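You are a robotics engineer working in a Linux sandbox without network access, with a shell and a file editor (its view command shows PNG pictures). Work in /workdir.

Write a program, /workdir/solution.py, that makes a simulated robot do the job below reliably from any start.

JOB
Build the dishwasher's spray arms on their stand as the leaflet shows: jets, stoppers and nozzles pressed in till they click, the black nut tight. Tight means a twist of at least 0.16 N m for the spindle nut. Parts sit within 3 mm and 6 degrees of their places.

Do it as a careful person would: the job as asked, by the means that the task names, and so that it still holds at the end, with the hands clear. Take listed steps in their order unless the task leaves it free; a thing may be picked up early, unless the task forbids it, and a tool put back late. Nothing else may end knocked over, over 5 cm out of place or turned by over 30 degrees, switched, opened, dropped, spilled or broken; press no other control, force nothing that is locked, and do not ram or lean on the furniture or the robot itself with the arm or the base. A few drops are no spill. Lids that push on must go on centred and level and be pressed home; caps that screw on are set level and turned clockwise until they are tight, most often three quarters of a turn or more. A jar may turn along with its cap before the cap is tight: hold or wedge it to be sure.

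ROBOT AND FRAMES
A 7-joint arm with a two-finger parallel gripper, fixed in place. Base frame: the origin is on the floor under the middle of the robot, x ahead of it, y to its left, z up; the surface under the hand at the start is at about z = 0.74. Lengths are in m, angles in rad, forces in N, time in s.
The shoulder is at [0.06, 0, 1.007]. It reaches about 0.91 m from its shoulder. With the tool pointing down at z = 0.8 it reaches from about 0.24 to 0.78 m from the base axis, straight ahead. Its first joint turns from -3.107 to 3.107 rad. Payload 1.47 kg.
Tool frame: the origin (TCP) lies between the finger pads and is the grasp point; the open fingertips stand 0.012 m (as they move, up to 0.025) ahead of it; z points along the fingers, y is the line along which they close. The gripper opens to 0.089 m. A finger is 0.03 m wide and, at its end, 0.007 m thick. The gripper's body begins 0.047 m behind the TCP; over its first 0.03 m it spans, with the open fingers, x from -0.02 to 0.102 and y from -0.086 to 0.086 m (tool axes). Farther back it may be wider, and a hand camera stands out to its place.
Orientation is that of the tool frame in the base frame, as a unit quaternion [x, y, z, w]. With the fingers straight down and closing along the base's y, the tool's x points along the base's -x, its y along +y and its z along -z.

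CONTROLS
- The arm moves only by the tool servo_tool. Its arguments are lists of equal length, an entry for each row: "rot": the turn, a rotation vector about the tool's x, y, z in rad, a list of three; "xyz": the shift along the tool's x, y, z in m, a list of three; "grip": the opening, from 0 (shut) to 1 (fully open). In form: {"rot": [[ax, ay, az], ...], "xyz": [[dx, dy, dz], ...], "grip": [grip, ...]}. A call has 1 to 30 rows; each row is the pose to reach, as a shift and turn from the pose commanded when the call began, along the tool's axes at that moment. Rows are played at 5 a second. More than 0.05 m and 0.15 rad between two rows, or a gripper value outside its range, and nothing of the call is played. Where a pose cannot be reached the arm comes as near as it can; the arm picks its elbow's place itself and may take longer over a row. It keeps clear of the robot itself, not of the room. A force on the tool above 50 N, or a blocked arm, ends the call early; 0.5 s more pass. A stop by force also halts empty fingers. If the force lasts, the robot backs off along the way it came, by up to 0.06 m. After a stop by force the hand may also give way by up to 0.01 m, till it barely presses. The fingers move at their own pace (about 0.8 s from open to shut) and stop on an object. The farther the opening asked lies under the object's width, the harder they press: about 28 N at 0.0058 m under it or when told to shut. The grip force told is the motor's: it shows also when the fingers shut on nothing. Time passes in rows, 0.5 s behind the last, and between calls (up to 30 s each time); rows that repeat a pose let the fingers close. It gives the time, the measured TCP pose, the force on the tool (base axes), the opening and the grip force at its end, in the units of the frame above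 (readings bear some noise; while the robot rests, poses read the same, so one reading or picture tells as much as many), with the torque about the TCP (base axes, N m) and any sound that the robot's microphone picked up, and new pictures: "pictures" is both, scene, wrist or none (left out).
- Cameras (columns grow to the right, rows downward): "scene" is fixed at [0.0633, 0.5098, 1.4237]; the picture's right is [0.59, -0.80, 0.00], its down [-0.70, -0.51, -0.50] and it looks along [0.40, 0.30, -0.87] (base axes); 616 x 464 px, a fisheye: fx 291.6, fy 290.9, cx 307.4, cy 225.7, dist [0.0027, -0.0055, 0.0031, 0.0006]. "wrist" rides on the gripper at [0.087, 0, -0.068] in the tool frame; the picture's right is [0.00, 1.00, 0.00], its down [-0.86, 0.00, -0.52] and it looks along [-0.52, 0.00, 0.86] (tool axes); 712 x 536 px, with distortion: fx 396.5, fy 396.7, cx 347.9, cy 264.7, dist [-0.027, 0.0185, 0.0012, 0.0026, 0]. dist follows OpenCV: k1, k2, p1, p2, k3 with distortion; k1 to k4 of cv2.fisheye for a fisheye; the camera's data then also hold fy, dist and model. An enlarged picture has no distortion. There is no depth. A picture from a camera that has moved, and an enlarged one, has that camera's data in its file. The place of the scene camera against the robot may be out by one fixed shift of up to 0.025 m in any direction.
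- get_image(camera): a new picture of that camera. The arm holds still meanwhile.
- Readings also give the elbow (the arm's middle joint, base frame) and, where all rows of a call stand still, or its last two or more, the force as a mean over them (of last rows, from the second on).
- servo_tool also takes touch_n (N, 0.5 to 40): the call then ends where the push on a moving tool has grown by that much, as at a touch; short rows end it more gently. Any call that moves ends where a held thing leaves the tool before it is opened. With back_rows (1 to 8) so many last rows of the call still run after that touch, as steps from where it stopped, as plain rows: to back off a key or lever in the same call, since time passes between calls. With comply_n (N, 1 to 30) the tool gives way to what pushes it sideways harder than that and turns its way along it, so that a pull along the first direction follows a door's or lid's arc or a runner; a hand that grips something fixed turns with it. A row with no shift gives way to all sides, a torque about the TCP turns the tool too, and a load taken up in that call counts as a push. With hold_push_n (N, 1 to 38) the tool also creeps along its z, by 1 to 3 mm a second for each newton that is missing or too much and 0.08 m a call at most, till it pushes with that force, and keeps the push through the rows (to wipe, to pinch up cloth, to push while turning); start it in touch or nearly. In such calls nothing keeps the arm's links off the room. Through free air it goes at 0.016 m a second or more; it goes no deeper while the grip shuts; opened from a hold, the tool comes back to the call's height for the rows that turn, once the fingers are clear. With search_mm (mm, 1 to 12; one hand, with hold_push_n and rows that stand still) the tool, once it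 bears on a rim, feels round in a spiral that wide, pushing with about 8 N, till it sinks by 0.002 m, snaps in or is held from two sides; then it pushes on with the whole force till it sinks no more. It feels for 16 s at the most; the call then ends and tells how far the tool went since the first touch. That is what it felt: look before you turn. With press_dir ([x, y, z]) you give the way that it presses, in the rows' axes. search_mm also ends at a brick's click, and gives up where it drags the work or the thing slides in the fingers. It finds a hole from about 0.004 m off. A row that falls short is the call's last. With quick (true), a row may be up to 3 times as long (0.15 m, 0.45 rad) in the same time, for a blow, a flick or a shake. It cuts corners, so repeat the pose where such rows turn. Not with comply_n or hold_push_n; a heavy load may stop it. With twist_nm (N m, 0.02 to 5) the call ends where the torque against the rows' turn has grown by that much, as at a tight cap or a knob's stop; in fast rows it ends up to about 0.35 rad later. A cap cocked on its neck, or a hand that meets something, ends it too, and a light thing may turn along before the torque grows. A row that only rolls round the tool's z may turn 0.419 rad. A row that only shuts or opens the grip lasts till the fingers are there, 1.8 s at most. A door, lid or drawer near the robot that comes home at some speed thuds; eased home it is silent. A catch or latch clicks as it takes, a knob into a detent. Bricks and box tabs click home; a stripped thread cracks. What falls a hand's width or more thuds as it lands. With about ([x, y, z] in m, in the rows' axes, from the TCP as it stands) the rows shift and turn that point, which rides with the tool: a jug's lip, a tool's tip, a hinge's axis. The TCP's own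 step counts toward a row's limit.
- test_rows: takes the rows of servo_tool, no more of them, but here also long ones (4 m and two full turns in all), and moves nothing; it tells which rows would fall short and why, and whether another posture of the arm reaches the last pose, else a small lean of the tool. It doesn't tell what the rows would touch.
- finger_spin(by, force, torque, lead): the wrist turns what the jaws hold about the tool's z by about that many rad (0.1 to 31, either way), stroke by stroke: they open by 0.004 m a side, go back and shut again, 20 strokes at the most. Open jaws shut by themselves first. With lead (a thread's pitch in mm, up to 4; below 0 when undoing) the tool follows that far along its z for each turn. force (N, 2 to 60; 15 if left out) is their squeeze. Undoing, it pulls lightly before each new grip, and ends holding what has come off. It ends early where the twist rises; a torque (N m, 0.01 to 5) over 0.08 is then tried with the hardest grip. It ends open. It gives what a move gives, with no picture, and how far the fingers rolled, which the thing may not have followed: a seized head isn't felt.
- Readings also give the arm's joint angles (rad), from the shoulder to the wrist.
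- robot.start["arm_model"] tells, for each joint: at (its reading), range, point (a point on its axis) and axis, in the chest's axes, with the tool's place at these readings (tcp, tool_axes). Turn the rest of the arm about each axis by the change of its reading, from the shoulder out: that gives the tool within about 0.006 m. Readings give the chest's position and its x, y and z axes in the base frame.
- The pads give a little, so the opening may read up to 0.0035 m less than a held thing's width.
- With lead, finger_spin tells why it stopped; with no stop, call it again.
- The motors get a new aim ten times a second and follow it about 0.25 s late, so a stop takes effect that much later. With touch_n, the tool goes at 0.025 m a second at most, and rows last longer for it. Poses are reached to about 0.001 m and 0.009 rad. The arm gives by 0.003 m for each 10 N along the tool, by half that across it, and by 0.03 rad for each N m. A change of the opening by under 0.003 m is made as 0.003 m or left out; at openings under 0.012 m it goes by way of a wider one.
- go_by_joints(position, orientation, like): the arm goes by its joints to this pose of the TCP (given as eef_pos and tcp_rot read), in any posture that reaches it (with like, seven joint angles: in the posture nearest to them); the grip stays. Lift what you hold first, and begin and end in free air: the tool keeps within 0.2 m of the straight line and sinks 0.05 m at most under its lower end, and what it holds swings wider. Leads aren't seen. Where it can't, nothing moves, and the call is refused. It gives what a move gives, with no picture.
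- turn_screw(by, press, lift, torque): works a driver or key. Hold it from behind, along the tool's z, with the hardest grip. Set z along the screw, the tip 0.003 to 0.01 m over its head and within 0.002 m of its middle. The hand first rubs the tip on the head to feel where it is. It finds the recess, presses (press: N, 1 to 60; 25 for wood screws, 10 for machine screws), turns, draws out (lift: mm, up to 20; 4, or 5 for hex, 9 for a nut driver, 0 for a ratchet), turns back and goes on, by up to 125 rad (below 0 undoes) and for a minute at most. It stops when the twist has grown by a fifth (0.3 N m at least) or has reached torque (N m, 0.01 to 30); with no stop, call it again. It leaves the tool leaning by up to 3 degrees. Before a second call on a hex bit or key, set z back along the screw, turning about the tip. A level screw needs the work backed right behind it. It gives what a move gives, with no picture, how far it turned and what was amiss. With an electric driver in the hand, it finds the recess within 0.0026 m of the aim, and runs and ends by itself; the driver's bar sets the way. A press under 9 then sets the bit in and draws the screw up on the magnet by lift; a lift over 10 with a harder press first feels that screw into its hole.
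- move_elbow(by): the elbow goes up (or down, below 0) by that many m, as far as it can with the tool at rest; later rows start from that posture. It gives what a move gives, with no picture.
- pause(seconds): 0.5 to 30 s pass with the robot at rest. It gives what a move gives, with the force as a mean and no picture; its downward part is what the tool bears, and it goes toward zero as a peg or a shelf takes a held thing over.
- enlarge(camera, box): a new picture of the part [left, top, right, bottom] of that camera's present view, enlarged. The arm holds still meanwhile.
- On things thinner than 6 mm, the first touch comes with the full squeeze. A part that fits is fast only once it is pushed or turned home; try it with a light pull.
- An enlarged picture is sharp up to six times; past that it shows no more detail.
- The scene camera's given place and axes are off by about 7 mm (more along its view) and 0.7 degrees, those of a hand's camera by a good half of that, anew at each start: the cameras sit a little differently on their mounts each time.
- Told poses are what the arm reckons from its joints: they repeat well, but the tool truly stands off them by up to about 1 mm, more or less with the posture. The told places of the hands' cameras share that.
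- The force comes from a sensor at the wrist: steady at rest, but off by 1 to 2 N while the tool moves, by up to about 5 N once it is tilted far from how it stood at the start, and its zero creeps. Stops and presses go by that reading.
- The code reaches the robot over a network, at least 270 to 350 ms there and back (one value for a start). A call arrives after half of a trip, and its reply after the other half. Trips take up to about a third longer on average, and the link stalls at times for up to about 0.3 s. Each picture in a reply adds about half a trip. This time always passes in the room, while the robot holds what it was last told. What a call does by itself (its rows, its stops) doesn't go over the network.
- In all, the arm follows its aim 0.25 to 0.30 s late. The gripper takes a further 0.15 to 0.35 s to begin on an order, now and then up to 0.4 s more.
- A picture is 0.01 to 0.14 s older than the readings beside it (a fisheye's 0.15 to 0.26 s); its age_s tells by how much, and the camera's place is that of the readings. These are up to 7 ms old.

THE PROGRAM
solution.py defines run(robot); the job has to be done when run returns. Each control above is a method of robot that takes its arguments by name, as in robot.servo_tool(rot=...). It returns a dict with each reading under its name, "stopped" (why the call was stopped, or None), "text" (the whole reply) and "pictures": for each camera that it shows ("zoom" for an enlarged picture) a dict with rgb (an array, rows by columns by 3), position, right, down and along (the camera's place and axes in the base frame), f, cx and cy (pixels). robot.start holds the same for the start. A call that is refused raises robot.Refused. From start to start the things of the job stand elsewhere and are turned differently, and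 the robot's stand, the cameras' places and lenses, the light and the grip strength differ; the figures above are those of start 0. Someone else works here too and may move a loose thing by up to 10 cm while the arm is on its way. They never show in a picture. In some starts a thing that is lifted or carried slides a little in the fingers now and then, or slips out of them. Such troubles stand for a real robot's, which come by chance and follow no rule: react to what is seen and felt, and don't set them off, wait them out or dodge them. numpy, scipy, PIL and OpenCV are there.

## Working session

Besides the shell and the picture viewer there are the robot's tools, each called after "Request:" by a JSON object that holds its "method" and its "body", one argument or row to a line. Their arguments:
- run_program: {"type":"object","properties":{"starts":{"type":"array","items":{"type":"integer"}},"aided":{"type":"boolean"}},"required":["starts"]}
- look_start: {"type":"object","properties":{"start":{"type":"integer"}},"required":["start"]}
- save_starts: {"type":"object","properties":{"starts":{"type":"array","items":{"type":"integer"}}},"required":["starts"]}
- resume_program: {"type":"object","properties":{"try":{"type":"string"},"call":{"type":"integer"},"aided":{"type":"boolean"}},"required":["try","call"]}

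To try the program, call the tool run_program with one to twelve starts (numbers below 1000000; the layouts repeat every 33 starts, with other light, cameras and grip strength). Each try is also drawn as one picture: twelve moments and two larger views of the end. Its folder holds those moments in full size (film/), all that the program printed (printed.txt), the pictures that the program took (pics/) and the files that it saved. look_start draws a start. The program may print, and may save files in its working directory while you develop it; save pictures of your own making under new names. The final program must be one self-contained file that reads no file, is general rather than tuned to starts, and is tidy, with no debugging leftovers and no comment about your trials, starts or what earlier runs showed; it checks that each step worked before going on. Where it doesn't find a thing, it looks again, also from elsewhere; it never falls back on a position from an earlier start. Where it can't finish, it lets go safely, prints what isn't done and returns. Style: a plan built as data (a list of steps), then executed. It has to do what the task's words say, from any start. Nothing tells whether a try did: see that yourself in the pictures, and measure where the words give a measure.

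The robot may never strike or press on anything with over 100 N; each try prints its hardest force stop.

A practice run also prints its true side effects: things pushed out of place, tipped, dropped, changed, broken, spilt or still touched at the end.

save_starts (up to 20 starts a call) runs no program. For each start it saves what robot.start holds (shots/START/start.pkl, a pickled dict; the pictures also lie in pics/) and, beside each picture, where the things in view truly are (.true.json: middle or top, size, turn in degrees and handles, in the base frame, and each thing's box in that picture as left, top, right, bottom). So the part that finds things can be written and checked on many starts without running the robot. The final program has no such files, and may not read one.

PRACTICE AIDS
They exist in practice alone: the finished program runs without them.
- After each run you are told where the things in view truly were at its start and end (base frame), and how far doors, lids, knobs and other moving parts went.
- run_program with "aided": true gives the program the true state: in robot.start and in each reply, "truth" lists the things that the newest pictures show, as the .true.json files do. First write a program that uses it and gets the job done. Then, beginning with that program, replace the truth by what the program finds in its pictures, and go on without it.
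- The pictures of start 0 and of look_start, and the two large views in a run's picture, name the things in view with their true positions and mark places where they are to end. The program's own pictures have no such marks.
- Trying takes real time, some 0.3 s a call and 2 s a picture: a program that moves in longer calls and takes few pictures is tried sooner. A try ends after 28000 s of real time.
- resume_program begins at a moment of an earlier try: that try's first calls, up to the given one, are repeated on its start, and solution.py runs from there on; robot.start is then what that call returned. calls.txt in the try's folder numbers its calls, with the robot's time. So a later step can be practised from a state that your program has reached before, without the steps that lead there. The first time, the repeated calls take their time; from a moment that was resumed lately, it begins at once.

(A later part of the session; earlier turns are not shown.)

```bash
cd /workdir; cat src/a_base.py; cat src/d_bench.py
```

```text
"""Builds the dishwasher's spray arms on their stand, in the order of the leaflet.

The job is a list of steps (see `make_plan`).  Each step finds its part with the hand's camera,
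fits it and checks the result; a step that goes wrong is tried again from a fresh look.
Lengths are in metres.  Places are in the base frame, but with heights counted from the table.
"""
from dataclasses import dataclass, field, replace
from functools import lru_cache
from itertools import chain, groupby, islice, product

import cv2
import numpy as np
from scipy.ndimage import map_coordinates
from scipy.optimize import least_squares, minimize
from scipy.spatial.transform import Rotation

# ---------------------------------------------------------------------------------------------
# The parts and their places
# ---------------------------------------------------------------------------------------------


@dataclass(frozen=True)
class Round:
    """A turned part.  Pegs have a stem under the head; the others go over the spindle."""
    name: str
    colour: str
    radius: float
    length: float
    face: float                 # radius of the top face
    stem: float = 0.0           # radius of the stem
    stem_length: float = 0.0
    bore: float = 0.0
    grip_lean: float = 0.0      # how far the fingers lean off square to the part's axis


@dataclass(frozen=True)
class Slab:
    """A flat thing with a rectangular outline."""
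    name: str
    length: float
    width: float
    height: float
    hub: float = 0.0
    mouth: float = 0.0          # radius of the holes' chamfers
    holes: tuple = ()           # distances from the middle
    face: float = 0.00665       # radius of the bore's rim
    tipping: float = 0.0        # how far an arm tips on the spindle under a light push


JET = Round("jet", "blue", 0.0085, 0.024, 0.0066, 0.0045, 0.008, grip_lean=0.14)
STOPPER = replace(JET, name="stopper", colour="red")
NOZZLE = Round("nozzle", "brass", 0.007, 0.023, 0.00508, 0.0035, 0.009, grip_lean=0.055)
RING = Round("bearing ring", "white", 0.016, 0.009, 0.01555, bore=0.0065)
SPACER = Round("spacer", "orange", 0.013, 0.026, 0.0125, bore=0.0065)
NUT = Round("spindle nut", "black", 0.0165, 0.019, 0.0141)
SMALL_KINDS = (JET, STOPPER, NOZZLE, SPACER, RING, NUT)

PLATE = Slab("stand", 0.38, 0.07, 0.008)
WASH_ARM = Slab("wash arm", 0.37, 0.036, 0.018, 0.024, 0.00655, (0.05, 0.09, 0.13, 0.17))
RINSE_ARM = Slab("rinse arm", 0.28, 0.02, 0.016, 0.017, 0.00505, (0.062, 0.122), tipping=0.07)
JET_BOARD = Slab("jet board", 0.194, 0.094, 0.014)
NOZZLE_BOARD = Slab("nozzle board", 0.094, 0.094, 0.014)
LEAFLET = Slab("leaflet", 0.42, 0.08, 0.27)

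TABLE_HEIGHT = 0.74
BOSS_RADIUS, BOSS_TOP = 0.021, 0.030
SPINDLE_TOP = 0.122
WASH_SEAT, SPACER_SEAT, RINSE_SEAT, RING_SEAT, NUT_SEAT = 0.039, 0.057, 0.083, 0.099, 0.108
NUT_TRAVEL, NUT_TORQUE = 0.0086, 0.16

FULL_OPENING = 0.089
PAD_HALF_WIDTH, PAD_CORNER = 0.015, 0.005

UP = np.array([0.0, 0.0, 1.0])


@dataclass(eq=False)
class Thing:
    """A part with its middle and its axis (a peg's points from the stem to the head)."""
    kind: object
    centre: np.ndarray
    axis: np.ndarray
    seen_from: float = 1.0

    @property
    def lying(self):
        return abs(self.axis[2]) < 0.7

    @property
    def across(self):
        return unit(np.cross(UP, self.axis))


class Mishap(Exception):
    """Something didn't go as meant; the step may be tried again."""


def thickness(kind):
    """A part's size along its bore or stem."""
    return kind.height if isinstance(kind, Slab) else kind.length


def top_rims(kind):
    """The radii of the circles that show on a part's top."""
    return (kind.face, kind.bore + 0.0015) if kind in (RING, SPACER) else (kind.face,)


def fingertip(opening):
    """How far the fingertips stand ahead of the TCP."""
    return np.interp(opening, [0, 0.014, 0.026, 0.036, 0.05, 0.089],
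                     [0.0248, 0.0256, 0.0256, 0.0251, 0.0235, 0.0129])


def unit(v):
    return np.asarray(v, float) / np.linalg.norm(v)


def turn(rotvec):
    return cv2.Rodrigues(np.asarray(rotvec, float))[0]


def rotvec(matrix):
    return Rotation.from_matrix(matrix).as_rotvec()


def level(angle):
    return np.array([np.cos(angle), np.sin(angle), 0.0])


def bearing(v):
    return np.arctan2(v[1], v[0])


def wrap(angle):
    return (angle + np.pi) % (2 * np.pi) - np.pi


def apart(a, b):
    """The level distance between two places."""
    return np.hypot(a[0] - b[0], a[1] - b[1])


def at_height(place, height):
    return np.array([place[0], place[1], height])


def tool_axes(heading, lean=0.0, roll=0.0):
    """Fingers down with the camera toward `heading`, swung that way by `lean` and aside by `roll`."""
    return turn(heading * UP) @ turn([roll, 0, 0]) @ turn([0, -lean, 0]) @ np.diag([1.0, -1.0, -1.0])


def circle(axis, count=24):
    """Unit vectors all round an axis."""
    u = unit(np.cross(axis, np.eye(3)[np.argmin(np.abs(axis))]))
    angles = np.arange(count)[:, None] * 2 * np.pi / count
    return np.cos(angles) * u + np.sin(angles) * np.cross(axis, u)


def grid(*axes):
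    return np.stack(np.meshgrid(*axes, indexing="ij"), -1).reshape(-1, len(axes))


def span(low, high, step):
    return np.linspace(low, high, int(np.ceil((high - low) / step - 1e-9)) + 1)


# ---------------------------------------------------------------------------------------------
# What is known of the bench
# ---------------------------------------------------------------------------------------------

LEAFLET_SLOPE = 2.2
STACK = ((RING, BOSS_TOP), (WASH_ARM, WASH_SEAT), (SPACER, SPACER_SEAT), (RINSE_ARM, RINSE_SEAT),
         (RING, RING_SEAT), (NUT, NUT_SEAT))
STACKED_BEFORE = {JET: 2, STOPPER: 2, SPACER: 2, RING: 4, NUT: 5, NOZZLE: 6}


def block(centre, top, radius=0.0, axis=(1.0, 0.0), half_length=0.0, half_width=0.0, floor=0.0):
    """An upright obstacle: a rectangle grown by `radius`, from `floor` up to `top`."""
    return (centre[0], centre[1], axis[0], axis[1], half_length, half_width, radius, top, floor)


def blocks_of(thing):
    kind = thing.kind
    if isinstance(kind, Slab):
        floor, top = thing.centre[2] - kind.height / 2, thing.centre[2] + kind.height / 2
        return [block(thing.centre, top, 0.0, thing.axis, kind.length / 2, kind.width / 2, floor),
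                block(thing.centre, top, kind.hub, floor=floor)]
    if not thing.lying:
        return [block(thing.centre, thing.centre[2] + kind.length / 2, kind.radius)]
    head = thing.centre + thing.axis * kind.stem_length / 2
    return [block(head, head[2] + kind.radius, 0.0, thing.axis,
                  (kind.length - kind.stem_length) / 2, kind.radius),
            block(thing.centre, head[2] + kind.stem, 0.0, thing.axis, kind.length / 2, kind.stem)]


def block_shape(row, margin=0.002):
    """The corners of a block."""
    x, y, c, s, half_length, half_width, radius, top, floor = row
    rim = grid([-half_length, half_length], [-half_width, half_width], [floor, top])
    rim = rim @ np.array([[c, s, 0], [-s, c, 0], UP]) + [x, y, 0]
    return (rim[:, None] + (radius + margin) * circle(UP, 8)).reshape(-1, 3)


class Obstacles:
    """Blocks on the table, and the table itself."""

    def __init__(self, blocks):
        self.rows = np.array(blocks, float).reshape(-1, 9)
        self.extent = np.hypot(self.rows[:, 4], self.rows[:, 5]) + self.rows[:, 6]

    def distances(self, points, chosen=slice(None)):
        x, y, c, s, half_length, half_width, radius = self.rows[chosen, :7].T
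        dx, dy = points[:, :1] - x, points[:, 1:2] - y
        return np.hypot(np.maximum(np.abs(dx * c + dy * s) - half_length, 0),
                        np.maximum(np.abs(dy * c - dx * s) - half_width, 0)) - radius

    def depth(self, points, margin):
        """How far the points would have to rise to be clear of all that is within the margin."""
        lowest, middle = points[:, 2].min(), points.mean(0)
        reach = np.hypot(*(points - middle)[:, :2].T).max() + margin
        near = np.hypot(*(self.rows[:, :2] - middle[:2]).T) < reach + self.extent
        near &= self.rows[:, 7] > lowest - margin - 0.03
        if not near.any():
            return -lowest
        tops = np.where(self.distances(points, near) < margin, self.rows[near, 7], 0.0)
        return np.max(tops.max(1) - points[:, 2])

    def clears(self, points, margin):
        return self.depth(points, margin) < -margin


class Bench:
    """The stand with what is built on it, and the things that lie about."""

    def __init__(self, shoulder):
        self.shoulder = shoulder
        self.chart = self.stand = self.leaflet = self.rinse_axis = None
        self.slabs, self.parts, self.clutter = {}, [], []
        self.stacked = 0            # how many entries of STACK are on the spindle
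        self.pegs = {}              # for (arm, distance along it): whether the peg in that hole has clicked

    def loose(self, kind):
        return [thing for thing in [*self.slabs.values(), *self.parts] if thing.kind is kind]

    def add(self, thing):
        if isinstance(thing.kind, Slab):
            self.slabs[thing.kind] = thing
        else:
            self.parts.append(thing)

    def remove(self, thing):
        self.slabs.pop(thing.kind, None)
        self.parts = [part for part in self.parts if part is not thing]

    def arm_on_stand(self, kind):
        if kind is WASH_ARM:
            return Thing(kind, at_height(self.stand.centre, WASH_SEAT + kind.height / 2), self.stand.axis)
        axis = self.stand.across if self.rinse_axis is None else self.rinse_axis
        return Thing(kind, at_height(self.stand.centre, RINSE_SEAT + kind.height / 2), axis)

    def hole(self, kind, distance):
        arm = self.arm_on_stand(kind)
        return arm.centre + distance * arm.axis + kind.height / 2 * UP

    def stand_blocks(self):
        """The spindle and the cradles."""
        stand = self.stand
        return [block(stand.centre, BOSS_TOP, 0.025), block(stand.centre, SPINDLE_TOP, 0.006),
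                *(block(stand.centre + side * 0.15 * stand.axis, 0.052, 0.0, stand.axis, 0.009, 0.026)
                  for side in (-1, 1))]

    def built_blocks(self, stacked=None):
        """What is built, or what will be once `stacked` parts are on the spindle, with their pegs."""
        blocks = []
        for kind, seat in STACK[:self.stacked if stacked is None else stacked]:
            if isinstance(kind, Round):
                blocks.append(block(self.stand.centre, seat + kind.length, kind.radius, floor=seat))
                continue
            blocks += blocks_of(self.arm_on_stand(kind))
            peg = JET if kind is WASH_ARM else NOZZLE
            for distance in (side * d for d in kind.holes for side in (-1, 1)):
                if stacked is not None or (kind, distance) in self.pegs:
                    hole = self.hole(kind, distance)
                    blocks.append(block(hole, hole[2] + peg.length - peg.stem_length, peg.radius, floor=hole[2]))
        return blocks

    def leaflet_blocks(self):
        if self.leaflet is None:
            return []
        back = self.leaflet.across
        foot = self.leaflet.centre - back * LEAFLET.width / 2
        return [block(foot + back * (depth + 0.22) / 2, min(LEAFLET.height, (depth + 0.012) * LEAFLET_SLOPE),
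                      0.0, self.leaflet.axis, LEAFLET.length / 2 + 0.005, (0.22 - depth) / 2)
                for depth in span(0.0, 0.12, 0.012)]

    def obstacles(self, without=(), stacked=None):
        blocks = self.leaflet_blocks() + self.clutter
        if self.stand is not None:
            blocks += blocks_of(self.stand) + self.stand_blocks() + self.built_blocks(stacked)
        for thing in [*self.slabs.values(), *self.parts]:
            if thing not in without:
                blocks += blocks_of(thing)
        return Obstacles(blocks)

    def support(self, place):
        """The height of what a small part would lie on there."""
        return max([0.0] + [s.kind.height for s in [self.stand, *self.slabs.values()] if covers(s, place, 0.003)])

    def on_table(self, place, margin=0.0):
        ring = place + margin * circle(UP, 8)
        return bool(np.all(self.chart.patch.read(self.chart.table.astype(np.float32), ring) > 0.5))

    def leeway(self):
        """For each cell of the chart, how far a part may roll and still be on the table and in reach."""
        patch = self.chart.patch
        in_reach = np.linalg.norm((patch.points - self.shoulder)[..., :2], axis=2) < 0.84
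        return cv2.distanceTransform(self.chart.table * in_reach, cv2.DIST_L2, 5) * patch.cell

    def leaflet_shape(self):
        if self.leaflet is None:
            return []
        side, depth = grid(span(-0.22, 0.22, 0.04), span(0.0, 0.2, 0.02)).T
        height = np.minimum(depth * LEAFLET_SLOPE, LEAFLET.height)
        foot = at_height(self.leaflet.centre - self.leaflet.across * LEAFLET.width / 2, 0.0)
        local = np.r_[np.c_[side, depth, height], np.c_[side, depth, 0 * height]]
        return [foot + local @ np.array([self.leaflet.axis, self.leaflet.across, UP])]

    def lookalikes(self, kind):
        """Shapes of the things that may hide this kind of part or be taken for it."""
        blocks = self.stand_blocks() + self.built_blocks()
        if kind.colour in HUES:
            return self.leaflet_shape() + [np.maximum(block_shape(row, 0.003), [-9, -9, 0.024]) for row in blocks]
        for slab in [self.stand, *self.slabs.values()]:
            if slab.kind.hub or (slab.kind is PLATE) == (kind is NUT):
                blocks += blocks_of(slab)
        return self.leaflet_shape() + [block_shape(row) for row in blocks]

    def read_survey(self, views):
        """Finds all that is on the table anew."""
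        self.chart = chart = Chart(views, self.stand.centre, 0.8, [block_shape(row) for row in self.built_blocks()])
        chart.erase(corners(self.stand, 0.002))
        self.slabs, self.parts, self.leaflet, self.clutter = {}, [], None, []
        for kind in (JET_BOARD, WASH_ARM, RINSE_ARM, NOZZLE_BOARD, LEAFLET):
            if kind not in dict(STACK[:self.stacked]):
                slab, score = chart.locate(kind)
                if score > (0.45 if kind is LEAFLET else 0.6):
                    self.slabs[kind] = slab
                    chart.erase(corners(slab, 0.002))
        self.leaflet = self.slabs.pop(LEAFLET, None)
        for view in views:
            self.note_parts(view, 0.45)
        self.clutter = self.unknown_blocks(views)

    def unknown_blocks(self, views):
        """Whatever else stands on the table counts as tall."""
        chart = Chart(views, self.stand.centre, 0.8, self.lookalikes(JET))
        rest = ((chart.signs > 0) & ~chart.bare).astype(np.uint8)
        for row in self.obstacles().rows:
            chart.patch.fill(rest, block_shape(row, 0.015), 0)
        rest = cv2.morphologyEx(rest, cv2.MORPH_OPEN, disc(6))
        blocks = []
        for outline in cv2.findContours(rest, cv2.RETR_EXTERNAL, cv2.CHAIN_APPROX_SIMPLE)[0]:
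            (i, j), size, angle = cv2.minAreaRect(outline)
            centre = chart.patch.centre[:2] + (np.array([i, j]) - chart.patch.half) * chart.patch.cell
            blocks.append(block(centre, 0.2, 0.01, level(np.radians(angle)),
                                *np.multiply(size, chart.patch.cell / 2)))
        return blocks

    def note_parts(self, view, half):
        """Brings the list of small parts up to date with a wide view."""
        overlay = Overlay(view, at_height(view.place, 0.01), half, 0.0015)
        table = self.chart.patch.read(self.chart.table, overlay.points.reshape(-1, 3))
        table = table.reshape(overlay.points.shape[:2])
        seen = []
        for kind in SMALL_KINDS:
            hidden = self.lookalikes(kind)

            def identify(near):
                for known in self.parts:
                    if (known.kind is kind and known not in seen and apart(known.centre, near) < 0.011
                            and known.seen_from < 0.9 * np.linalg.norm(view.place - near)):
                        return known
                part, score = fit_part(view, kind, near, self.support(near), hidden)
                alone = not any(apart(part.centre, p.centre) < 0.011 for p in seen)
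                return part if score > 0.62 and alone and self.on_table(part.centre) else None

            for part in spot_parts(overlay, kind, hidden, table, identify):
                seen.append(part)
        self.parts = seen + [p for p in self.parts if apart(p.centre, view.place) > 0.06
                             and not any(apart(p.centre, s.centre) < 0.014 for s in seen)]

    def slab_moved(self, view):
        chart = Chart([view], view.place, 0.3)
        return any(chart.shows_gone(slab) for slab in self.slabs.values())
```

```bash
cd /workdir; cat src/e_arm.py; cat dev/log.py; grep -n "MISHAP\|FORCE\|SEATED\|GIVEWAY\|STEP\|nutrise\|lower" runs/046_start34/log.txt | head -60
```

```text
# ---------------------------------------------------------------------------------------------
# The arm: its shape, its postures and its ways
# ---------------------------------------------------------------------------------------------

MAST = np.array([-0.11, 0.17])  # where the robot's own mast stands


def box_points(x, y, z, step):
    points = grid(span(*x, step), span(*y, step), span(*z, step))
    low, high = points.min(0), points.max(0)
    return points[((points == low) | (points == high))[:, [0, 2]].any(1)]


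def mirrored(points):
    return np.r_[points, points * [1, -1, 1]]


@lru_cache(maxsize=None)
def finger_points(opening):
    """Points on the fingers, in the tool's frame."""
    tip, y, half = fingertip(opening), opening / 2, PAD_HALF_WIDTH + 0.001
    arc = span(0, np.pi / 2, 0.4)
    edge = np.r_[grid(span(0, half - PAD_CORNER, 0.003), [tip]),
                 np.c_[half - PAD_CORNER * (1 - np.sin(arc)), tip - PAD_CORNER * (1 - np.cos(arc))],
                 grid([half], span(tip - 0.045, tip - PAD_CORNER, 0.005))]
    edge = np.r_[edge, edge * [-1, 1]]
    plates = [np.insert(edge, 1, y + depth, axis=1) for depth in (0.0, 0.0037, 0.0073)]
    rib = box_points((-0.009, 0.009), (y + 0.011, y + 0.0145), (tip - 0.045, tip - 0.012), 0.006)
    joint = box_points((-0.018, 0.018), (y, y + 0.018), (tip - 0.06, tip - 0.042), 0.009)
    return mirrored(np.concatenate(plates + [rib, joint]))


@lru_cache(maxsize=None)
def closing_points(opening, width):
    """Points on the open fingers, and on their pads once they have shut on something."""
    shut = finger_points(width)
    return np.r_[finger_points(opening), shut[np.abs(shut[:, 1]) < width / 2 + 0.001]]


@lru_cache(maxsize=None)
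def body_points(opening):
    """Points on the rest of the hand and on its camera, in the tool's frame."""
    tip, y = fingertip(opening), opening / 2
    links = np.r_[box_points((-0.012, 0.012), (y, y + 0.03), (tip - 0.075, tip - 0.056), 0.012),
                  box_points((-0.008, 0.008), (0.05, 0.058 + 0.32 * opening), (-0.1, tip - 0.068), 0.012)]
    return np.r_[mirrored(links),
                 box_points((-0.021, 0.027), (-0.053, 0.053), (-0.077, -0.046), 0.012),
                 box_points((-0.027, 0.027), (-0.053, 0.053), (-0.15, -0.077), 0.012),
                 box_points((-0.057, -0.033), (-0.03, 0.03), (-0.135, -0.087), 0.012),
                 box_points((0.075, 0.112), (-0.016, 0.016), (-0.1, -0.058), 0.016),
                 box_points((-0.05, 0.05), (-0.04, 0.04), (-0.25, -0.15), 0.025)]


def hand_points(opening):
    opening = round(opening, 3)
    return np.r_[finger_points(opening)[::5], body_points(opening)]


def off_mast(points, gap):
    return np.linalg.norm(points[:, :2] - MAST, axis=1).min() > gap


class Arm:
    """The arm's kinematics, from the model that the robot tells."""

    def __init__(self, start):
        model, chest = start["arm_model"], np.array(start["chest axes"]).T
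        origin = np.array(start["chest position"]) - TABLE_HEIGHT * UP
        self.zero, self.limits = np.array(model["at"]), np.array(model["range"])
        self.points = np.array(model["point"]) @ chest.T + origin
        self.axes = np.array([unit(chest @ axis) for axis in model["axis"]])
        self.cross = np.array([np.cross(np.eye(3), axis) for axis in self.axes])
        self.cross2 = self.cross @ self.cross
        self.tcp = chest @ model["tcp"] + origin
        self.tool = Rotation.from_matrix(chest @ np.array(model["tool_axes"]).T).as_matrix()
        self.shoulder = self.points[0]

    def pose(self, q):
        """The TCP, the tool's axes, and each joint's place and axis."""
        change = (q - self.zero)[:, None, None]
        turns = np.eye(3) + np.sin(change) * self.cross + (1 - np.cos(change)) * self.cross2
        axes, shift = np.eye(3), np.zeros(3)
        joints, spins = np.empty((7, 3)), np.empty((7, 3))
        for i in range(7):
            joints[i], spins[i] = axes @ self.points[i] + shift, axes @ self.axes[i]
            axes = axes @ turns[i]
            shift = joints[i] - axes @ self.points[i]
        return axes @ self.tcp + shift, axes @ self.tool, joints, spins

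    def solve(self, place, axes, seed, margin=0.1):
        """Joint angles for a pose, reached from the seed with the elbow kept as it is, or None."""
        q = np.array(seed, float)
        for count in range(50):
            tcp, tool, joints, spins = self.pose(q)
            error = np.append(place - tcp, 0.3 * cv2.Rodrigues(axes @ tool.T)[0])
            (a, b, c), (x, y, z) = spins.T, (tcp - joints).T
            jacobian = np.array([b * z - c * y, c * x - a * z, a * y - b * x, 0.3 * a, 0.3 * b, 0.3 * c])
            inverse = jacobian.T @ np.linalg.inv(jacobian @ jacobian.T + 1e-4 * np.eye(6))
            pull = (seed[2] - q[2]) * np.eye(7)[2] * (count < 35)
            step = pull + inverse @ (error - jacobian @ pull)
            size = np.abs(step).max()
            q = np.clip(q + step * min(1.0, 0.4 / max(size, 1e-9)),
                        self.limits[:, 0] + margin, self.limits[:, 1] - margin)
            if size < 2e-3:
                break
        return q if np.linalg.norm(error) < 1e-3 else None

    def postures(self, place, axes):
        """The postures in which the arm reaches a pose with some reach to spare."""
        wrist = place - 0.247 * axes[:, 2] - self.shoulder
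        if np.linalg.norm(wrist) > 0.72:
            return
        azimuth = bearing(wrist)
        roll = wrap(azimuth - bearing(np.cross(UP, axes[:, 1])))
        if axes[2, 2] < -0.55:
            swivel = np.clip(2.5 * (azimuth - 1.55), 0.0, 0.8)      # takes the elbow away from the mast
            seeds = [(azimuth - 0.8 * swivel, pitch, swivel, elbow, 0, bend, roll)
                     for pitch, elbow, bend in ((0.0, 1.7, 1.2), (0.0, 2.5, 0.2), (-0.4, 2.7, -0.3))]
        else:
            side = np.sign(roll)
            seeds = [(azimuth - 0.8 * side * swivel, 0.5, side * swivel, 2.3, -side * 1.7, 1.2, side * 2.6)
                     for swivel in (0.0, 0.6)]
        found = []
        for seed in seeds:
            q = self.solve(place, axes, seed)
            if q is None or any(np.abs(q - other).max() < 0.3 for other in found):
                continue
            found.append(q)
            if self.follows(q, place + 0.012 * level(azimuth), axes) is not None:
                yield q

    def follows(self, q, place, axes):
        """The posture at a pose nearby, if the arm gets there without much ado."""
        near = self.solve(place, axes, q, 0.05)
        return near if near is not None and np.abs(near - q).max() < 0.5 else None

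    def links_clear(self, q, obstacles, margin=0.022):
        tcp, tool, joints, _ = self.pose(q)
        flange = tcp - 0.247 * tool[:, 2]
        line = np.r_[np.linspace(joints[3], joints[5], 8), np.linspace(joints[5], flange, 3)]
        hand = np.linspace(flange, tcp, 4)
        return (obstacles.clears(line, 0.07) and self.off_own_body(hand, joints)
                and off_mast(np.linspace(self.shoulder, joints[3], 6), 0.115 + margin)
                and off_mast(np.r_[line, hand], 0.085 + margin))

    def off_own_body(self, points, joints):
        body = np.r_[np.linspace(self.shoulder - 0.3 * UP, self.shoulder, 5),
                     np.linspace(self.shoulder, joints[3], 5)]
        return np.linalg.norm(points[:, None] - body, axis=2).min() > 0.14

    def clear(self, q, points, obstacles, margin):
        tcp, tool = self.pose(q)[:2]
        return obstacles.clears(tcp + points @ tool.T, margin) and self.links_clear(q, obstacles, margin)

    def moved(self, q, place):
        """The posture with the tool at another place, turned as it is, or None."""
        return self.solve(place, self.pose(q)[1], q, 0.04)

    def raised(self, q, lift):
        return self.moved(q, self.pose(q)[0] + lift * UP)

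    def plain_routes(self, start, goal):
        """Lists of postures to go by between two: none, or higher ones."""
        yield []
        for lift in (0.05, 0.1, 0.18):
            ends = [self.raised(start, lift), self.raised(goal, lift)]
            middle = self.raised((start + goal) / 2, lift)
            yield from ([middle], ends[:1], ends[1:], ends, [ends[0], middle, ends[1]])

    def random_routes(self, start, goal):
        chance = np.random.default_rng(1)
        for _ in range(150):
            middle = (start + goal) / 2 + chance.normal(0, [0.3, 0.3, 0.1, 0.4, 0.5, 0.5, 0.5])
            middle = np.clip(middle, self.limits[:, 0] + 0.1, self.limits[:, 1] - 0.1)
            yield [middle] if chance.random() < 0.5 else [self.raised(start, 0.08), middle, self.raised(goal, 0.08)]

    def ways(self, start, goal, points, obstacles, preferred=()):
        """Lists of postures that lead to the goal, clear of the obstacles."""
        margin = next((m for m in (0.03, 0.02, 0.012, 0.006) if
                       all(self.clear(q, points, obstacles, m + 0.002) for q in (start, goal))), 0.003)

        def free(a, b):
            count = 2 + int(np.abs(b - a).max() / 0.03)
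            shares = np.random.default_rng(0).permutation(np.linspace(0, 1, count)[1:-1])
            return all(self.clear(a + share * (b - a), points, obstacles, margin) for share in shares)

        for route in chain(preferred, self.plain_routes(start, goal), self.random_routes(start, goal)):
            way = [start, *route, goal]
            if all(q is not None for q in route) and all(free(a, b) for a, b in zip(way, way[1:])):
                yield [q for a, b in zip(way, way[1:]) for q in self.legs(a, b)]

    def legs(self, a, b):
        """A move by the joints, cut into legs on which the tool keeps near a straight line."""
        track = np.array([self.pose(a + share * (b - a))[0] for share in np.linspace(0, 1, 7)])
        bulge = np.linalg.norm(track - np.linspace(track[0], track[-1], 7), axis=1).max()
        sag = min(track[0, 2], track[-1, 2]) - track[:, 2].min()
        if bulge < 0.1 and sag < 0.025 and np.abs(b - a).max() < 1.7:
            return [b]
        return self.legs(a, (a + b) / 2) + self.legs((a + b) / 2, b)
import pickle, time, traceback, zlib, collections
np.set_printoptions(precision=4, suppress=True, linewidth=200)
_F=open('log.txt','w'); _N=[0]; _V=[]; _T0=time.time(); _TM=collections.Counter(); _ST={}
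G=globals()
def L(*a): print(_N[0],*a,file=_F,flush=True)
def mm(v): return np.round(1000*np.asarray(v),1)
_KINDS={k.name:k for k in SMALL_KINDS+(PLATE,JET_BOARD,WASH_ARM,RINSE_ARM,NOZZLE_BOARD,LEAFLET)}
def _enc(o):
    if isinstance(o,(Round,Slab)): return ('@k',o.name)
    if isinstance(o,Chart): return ('@c',o.patch.centre,o.patch.half,o.patch.cell,zlib.compress(o.table.tobytes()))
    if isinstance(o,(Thing,Bench,Arm,Optics)): return ('@o',type(o).__name__,{k:_enc(v) for k,v in vars(o).items()})
    if isinstance(o,dict): return {_enc(k):_enc(v) for k,v in o.items()}
    if isinstance(o,(list,tuple,set)): return type(o)(_enc(v) for v in o)
    return o.copy() if isinstance(o,np.ndarray) else o
def _dec(o):
    if isinstance(o,tuple) and o and isinstance(o[0],str) and o[0][0]=='@':
        if o[0]=='@k': return _KINDS[o[1]]
        if o[0]=='@c':
            c=Chart.__new__(Chart); c.patch=Patch(o[1],(o[2]+.5)*o[3],o[3]); c.table=np.frombuffer(zlib.decompress(o[4]),np.uint8).reshape(2*o[2]+1,-1).copy(); return c
        r=G[o[1]].__new__(G[o[1]]); vars(r).update({k:_dec(v) for k,v in o[2].items()}); return r
    if isinstance(o,dict): return {_dec(k):_dec(v) for k,v in o.items()}
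    if isinstance(o,(list,tuple,set)): return type(o)(_dec(v) for v in o)
    return o
class _R:
    def __init__(s,r): s._r=r; s.start=r.start; s.Refused=r.Refused; s.last=r.start
    def __getattr__(s,n):
        f=getattr(s._r,n)
        def g(**k):
            _N[0]+=1; t=time.time()
            try: r=f(**k)
            except s.Refused as e: _N[0]-=1; L('REFUSED',n,str(e)[:100],np.round(s.last['joint angles'],2),np.round(k.get('like',0),2)); raise
            _TM[n]+=time.time()-t
            if 'joint angles' in r: s.last=r
            if r.get('heard') or (r.get('stopped') and 'as much as' not in r['stopped']): L('  ',n,r.get('heard'),(r.get('stopped') or '')[:70])
            if n=='finger_spin': L('  spin',r.get('fingers rolled'),mm(r['eef_pos']))
            return r
        return g
def _wrap(o,n,post):
    f=o[n] if isinstance(o,dict) else getattr(o,n)
    def g(*a,**k):
        r=f(*a,**k); post(r,*a,**k); return r
    if isinstance(o,dict): o[n]=g
    else: setattr(o,n,g)
def _pic(r,h,*a):
    r.n=_N[0]; p=dict(r.picture); p['rgb']=cv2.imencode('.jpg',p['rgb'][...,::-1],[1,96])[1]; _V.append((_N[0],p,r.opening))
_wrap(Hand,'picture',_pic); _wrap(Hand,'zoom',_pic)
def _mv(r,h,*a,**k):
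    if k.get('rest') or k.get('touch_n') or k.get('opening')==0: L('    mv',mm(h.place),'d',mm(h.place-h.aim),'F',h.push.round(1),'T',h.torque,'o',mm(h.opening),'touch'*r)
_wrap(Hand,'move',_mv)
_wrap(G,'find_rim',lambda r,v,near,rad,*a,**k:L('  rim',mm(rad),mm(near),None if r is None else mm(r-near)))
_wrap(G,'measure_rinse_arm',lambda r,v,arm,*a:L('  rinse',None if r is None else round(wrap(bearing(r)-bearing(_B.bench.stand.across)),3)))
_wrap(G,'measure_held',lambda r,v,c,ax,rad:L('  held',mm(rad[0]),mm(c),None if r is None else '%s %s'%(mm(r[0]-c),(r[1]-ax).round(3))))
_wrap(Fetcher,'hover_over',lambda g,s,p:L(' grip',p.kind.name,mm(p.centre),p.axis.round(2),'ready',g.hold.ready,'lean',g.hold.lean,'roll',g.hold.roll,'shift',g.hold.shift,'op',g.opening,'easy'*g.hold.easy,'w',mm(g.hold.width)))
_wrap(Fetcher,'put_down',lambda p,s:L(' put',p.kind.name,mm(p.centre)))
_wrap(Fetcher,'measure_stand',lambda p,s:L(' stand',mm(s.bench.stand.centre),np.degrees(bearing(s.bench.stand.axis)),'mount',s.hand.optics.mount))
_wrap(Bench,'read_survey',lambda r,b,v:L(' survey',[k.name for k in b.slabs],b.leaflet is not None,len(b.clutter),{k.name:len(b.loose(k)) for k in SMALL_KINDS}))
_refit=Fetcher.refit
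def _rf(s,p,ax):
    c,a=p.centre,p.axis; fp=G['fit_part']; sc=[]
    def w(*x): r=fp(*x); sc.append(round(float(r[1]),2)); return r
    G['fit_part']=w
    try: _refit(s,p,ax)
    finally: G['fit_part']=fp; L('  refit',p.kind.name,mm(c),mm(p.centre-c),round(wrap(bearing(p.axis)-bearing(a)),2),sc)
Fetcher.refit=_rf
_attempt=attempt
def attempt(b,step,*a,**k):
    G['_B']=b; L('STEP',step.name,'%.0fs'%(time.time()-_T0))
    _ST[_N[0]]=_enc((step.name,b.arm,b.bench,b.hand.optics,b.hand.asked,{k:v for k,v in b.hand.lens.items() if k!='rgb'},b.hand.lens['rgb'].shape))
    pickle.dump(_ST,open('states.pkl','wb'))
    return _attempt(b,step,*a,**k)
def restore(robot,tag,call):
    import glob
    name,arm,bench,optics,asked,lens,shape=_dec(pickle.load(open(glob.glob(f'/workdir/runs/{tag}*')[0]+'/states.pkl','rb'))[call])
    return assemble(robot,arm,bench,optics,asked,dict(lens,rgb=np.zeros(shape,np.uint8)),call),name
def assemble(robot,arm,bench,optics,asked,lens,call):
    _N[0]=call; robot.start=dict(robot.start,pictures={'wrist':lens}); b=Builder.__new__(Builder); b.arm,b.bench=arm,bench; b.hand=h=Hand(robot,arm); h.optics=optics; h.asked=asked
    h.read(robot.start); h.aim=h.place; b.planner=Planner(arm,bench); b.tried=[]; G['_B']=b
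    return b
_mi=Mishap.__init__
def _m(s,*a): _mi(s,*a); L('MISHAP',*a,mm(_B.hand.place))
Mishap.__init__=_m
_run=run
def run(robot):
    try: _run(_R(robot))
    except Exception: traceback.print_exc(); traceback.print_exc(file=_F)
    L('END %.0fs'%(time.time()-_T0),'cpu %.0f'%time.process_time(),{k:round(v) for k,v in _TM.items()}); o=_B.hand.optics
    pickle.dump((_V,o.mount,o.table_tint),open('views.pkl','wb'))
_wrap(Builder,'peg_depth',lambda r,*a:L('  depth',mm(r)))
_wrap(Builder,'feel_top',lambda r,*a:L('  nutrise',mm(r)))
_wrap(Builder,'is_seated',lambda r,*a:L('  SEATED',r))
_wrap(Builder,'give_way',lambda r,*a:L('  GIVEWAY',r))
_wrap(Builder,'press_home',lambda r,*a:L('  TOPPRESS'))
_wrap(Builder,'slide',lambda r,s,z:L('  lower',r,mm(s.hand.foot[2]-z)))
_gbj=Hand.go_by_joints
def _g(h,q):
    if h.held is not None: L('  fixposture',(h.joints-q).round(2),mm(h.place-h.arm.pose(q)[0]))
    return _gbj(h,q)
Hand.go_by_joints=_g
1:0 STEP find the stand and the parts 0s
7:24 STEP clear the stand 33s
25:69 STEP put the bearing ring on the spindle 87s
36:87 FORCE release
37:89 MISHAP forced [591.2  -1.1 143.9]
40:102   SEATED True
42:112 STEP clear the stand 141s
43:114 STEP put the wash arm on the spindle 146s
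52:128 FORCE release
53:130 MISHAP forced [591.3  38.5 145.1]
55:143 MISHAP there is no way to the spindle [ 435.2 -229.6  317. ]
57:156 MISHAP there is no way to the spindle [ 435.8 -229.   316.9]
59:169 MISHAP there is no way to the spindle [ 435.8 -229.1  317.1]
61:182 MISHAP there is no way to the spindle [ 435.1 -228.8  317. ]
63:194 STEP let go 251s
```

```bash
cd /workdir; sed -n 36,64p runs/046_start34/log.txt | cut -c1-200; for s in 33 35 97; do echo == $s; grep  "MISHAP\|FORCE\|SEATED\|GIVEWAY\|nutrise\|lower\|END" runs/046_start$s/log.txt | cut -c1-60 | tr '\n' '|'; echo; done
```

```text
87 FORCE release
89 MISHAP forced [591.2  -1.1 143.9]
101  survey ['jet board', 'wash arm', 'rinse arm', 'nozzle board'] True 0 {'jet': 6, 'stopper': 2, 'nozzle': 4, 'spacer': 1, 'bearing ring': 1, 'spindle nut': 1}
102   rim 15.6 [590.8  -0.7  39. ] [2.  1.4 0. ]
102   SEATED True
112  survey ['jet board', 'wash arm', 'rinse arm', 'nozzle board'] True 0 {'jet': 6, 'stopper': 2, 'nozzle': 4, 'spacer': 1, 'bearing ring': 1, 'spindle nut': 1}
112 STEP clear the stand 141s
114 STEP put the wash arm on the spindle 146s
119   rim 6.6 [704.4  51.1  18. ] [-1.2 -1.1  0. ]
119   refit wash arm [704.4  51.1   9. ] [-1.2 -1.1  0. ] 0.0 []
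120  grip wash arm [703.2  50.1   9. ] [-0.07  1.    0.  ] ready True lean 0.0 roll 0.0 shift -0.04 op 0.046 easy w 36.0
121     mv [699.9  89.9  26. ] d [-0.4 -0.1 -0.1] F [0.3 0.  0.3] T [0.02 0.02 0.  ] o 46.4 
122     mv [700.   89.9  26.4] d [-0.3 -0.1  0.3] F [0.1 0.  0.2] T [0.04 0.   0.  ] o 36.0 
123     mv [700.3  90.2  86.1] d [-0.   0.2 -0. ] F [ 0.1  0.1 -2.7] T [ 0.11 -0.01 -0.01] o 36.0 
126   held 6.6 [-40.    0.    8.1] [-0.3 -0.1  1.1] [-0.036  0.028  0.001]
128     mv [590.9  39.3 154.7] d [-0.2  0.5 -0.1] F [-0.2  0.   0.2] T [ 0.14 -0.05  0.  ] o 36.0 
128 FORCE release
130 MISHAP forced [591.3  38.5 145.1]
142  survey ['jet board', 'rinse arm', 'nozzle board'] True 0 {'jet': 6, 'stopper': 2, 'nozzle': 4, 'spacer': 1, 'bearing ring': 1, 'spindle nut': 1}
143 MISHAP there is no way to the spindle [ 435.2 -229.6  317. ]
155  survey ['jet board', 'rinse arm', 'nozzle board'] True 0 {'jet': 6, 'stopper': 2, 'nozzle': 4, 'spacer': 1, 'bearing ring': 1, 'spindle nut': 1}
156 MISHAP there is no way to the spindle [ 435.8 -229.   316.9]
168  survey ['jet board', 'rinse arm', 'nozzle board'] True 0 {'jet': 6, 'stopper': 2, 'nozzle': 4, 'spacer': 1, 'bearing ring': 2, 'spindle nut': 1}
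169 MISHAP there is no way to the spindle [ 435.8 -229.1  317.1]
181  survey ['jet board', 'rinse arm', 'nozzle board'] True 0 {'jet': 6, 'stopper': 2, 'nozzle': 4, 'spacer': 1, 'bearing ring': 1, 'spindle nut': 1}
182 MISHAP there is no way to the spindle [ 435.1 -228.8  317. ]
194  survey ['jet board', 'rinse arm', 'nozzle board'] True 0 {'jet': 6, 'stopper': 2, 'nozzle': 4, 'spacer': 1, 'bearing ring': 1, 'spindle nut': 1}
194 STEP let go 251s
194 END 251s cpu 49 {'go_by_joints': 66, 'get_image': 46, 'enlarge': 14, 'servo_tool': 76}
== 33
41 MISHAP the fingers missed the jet [403.7 386.2  36.3]|95   lower True -2.1|99   SEATED True|121 FORCE cock 0.045|126   GIVEWAY True|127   lower True 0.3|164   lower True -0.0|186 FORCE cock 0.045|189   lower True 0.7|211   lower True 0.8|232   lower True 0.3|239   nutrise 8.2|253   nutrise 0.7|256 END 403s cpu 28 {'go_by_joints': 54, 'get_image': 30, 'e|
== 35
92   GIVEWAY True|93   lower True -2.1|97   SEATED True|120 FORCE cock 0.07|125   GIVEWAY True|128   GIVEWAY True|131   GIVEWAY True|132   lower True -1.7|155   GIVEWAY True|156   lower True 0.3|178 FORCE cock 0.07|183   GIVEWAY True|186   GIVEWAY True|187   lower True 1.2|233   GIVEWAY True|234   lower True 0.0|258   lower True -0.2|265   nutrise 7.7|279   nutrise 0.3|282 END 420s cpu 23 {'go_by_joints': 50, 'get_image': 22, 'e|
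== 97
68   lower True -1.6|72   SEATED True|94 FORCE cock -0.045|99   GIVEWAY True|100   lower True 1.8|121   lower True -0.2|143 FORCE cock -0.045|146   lower True 0.5|167   lower True 0.5|182 MISHAP the fingers missed the spindle nut [704.4  50.8  |212   lower True 0.2|219   nutrise 8.2|232   nutrise 0.8|235 END 388s cpu 26 {'go_by_joints': 47, 'get_image': 25, 'e|
```

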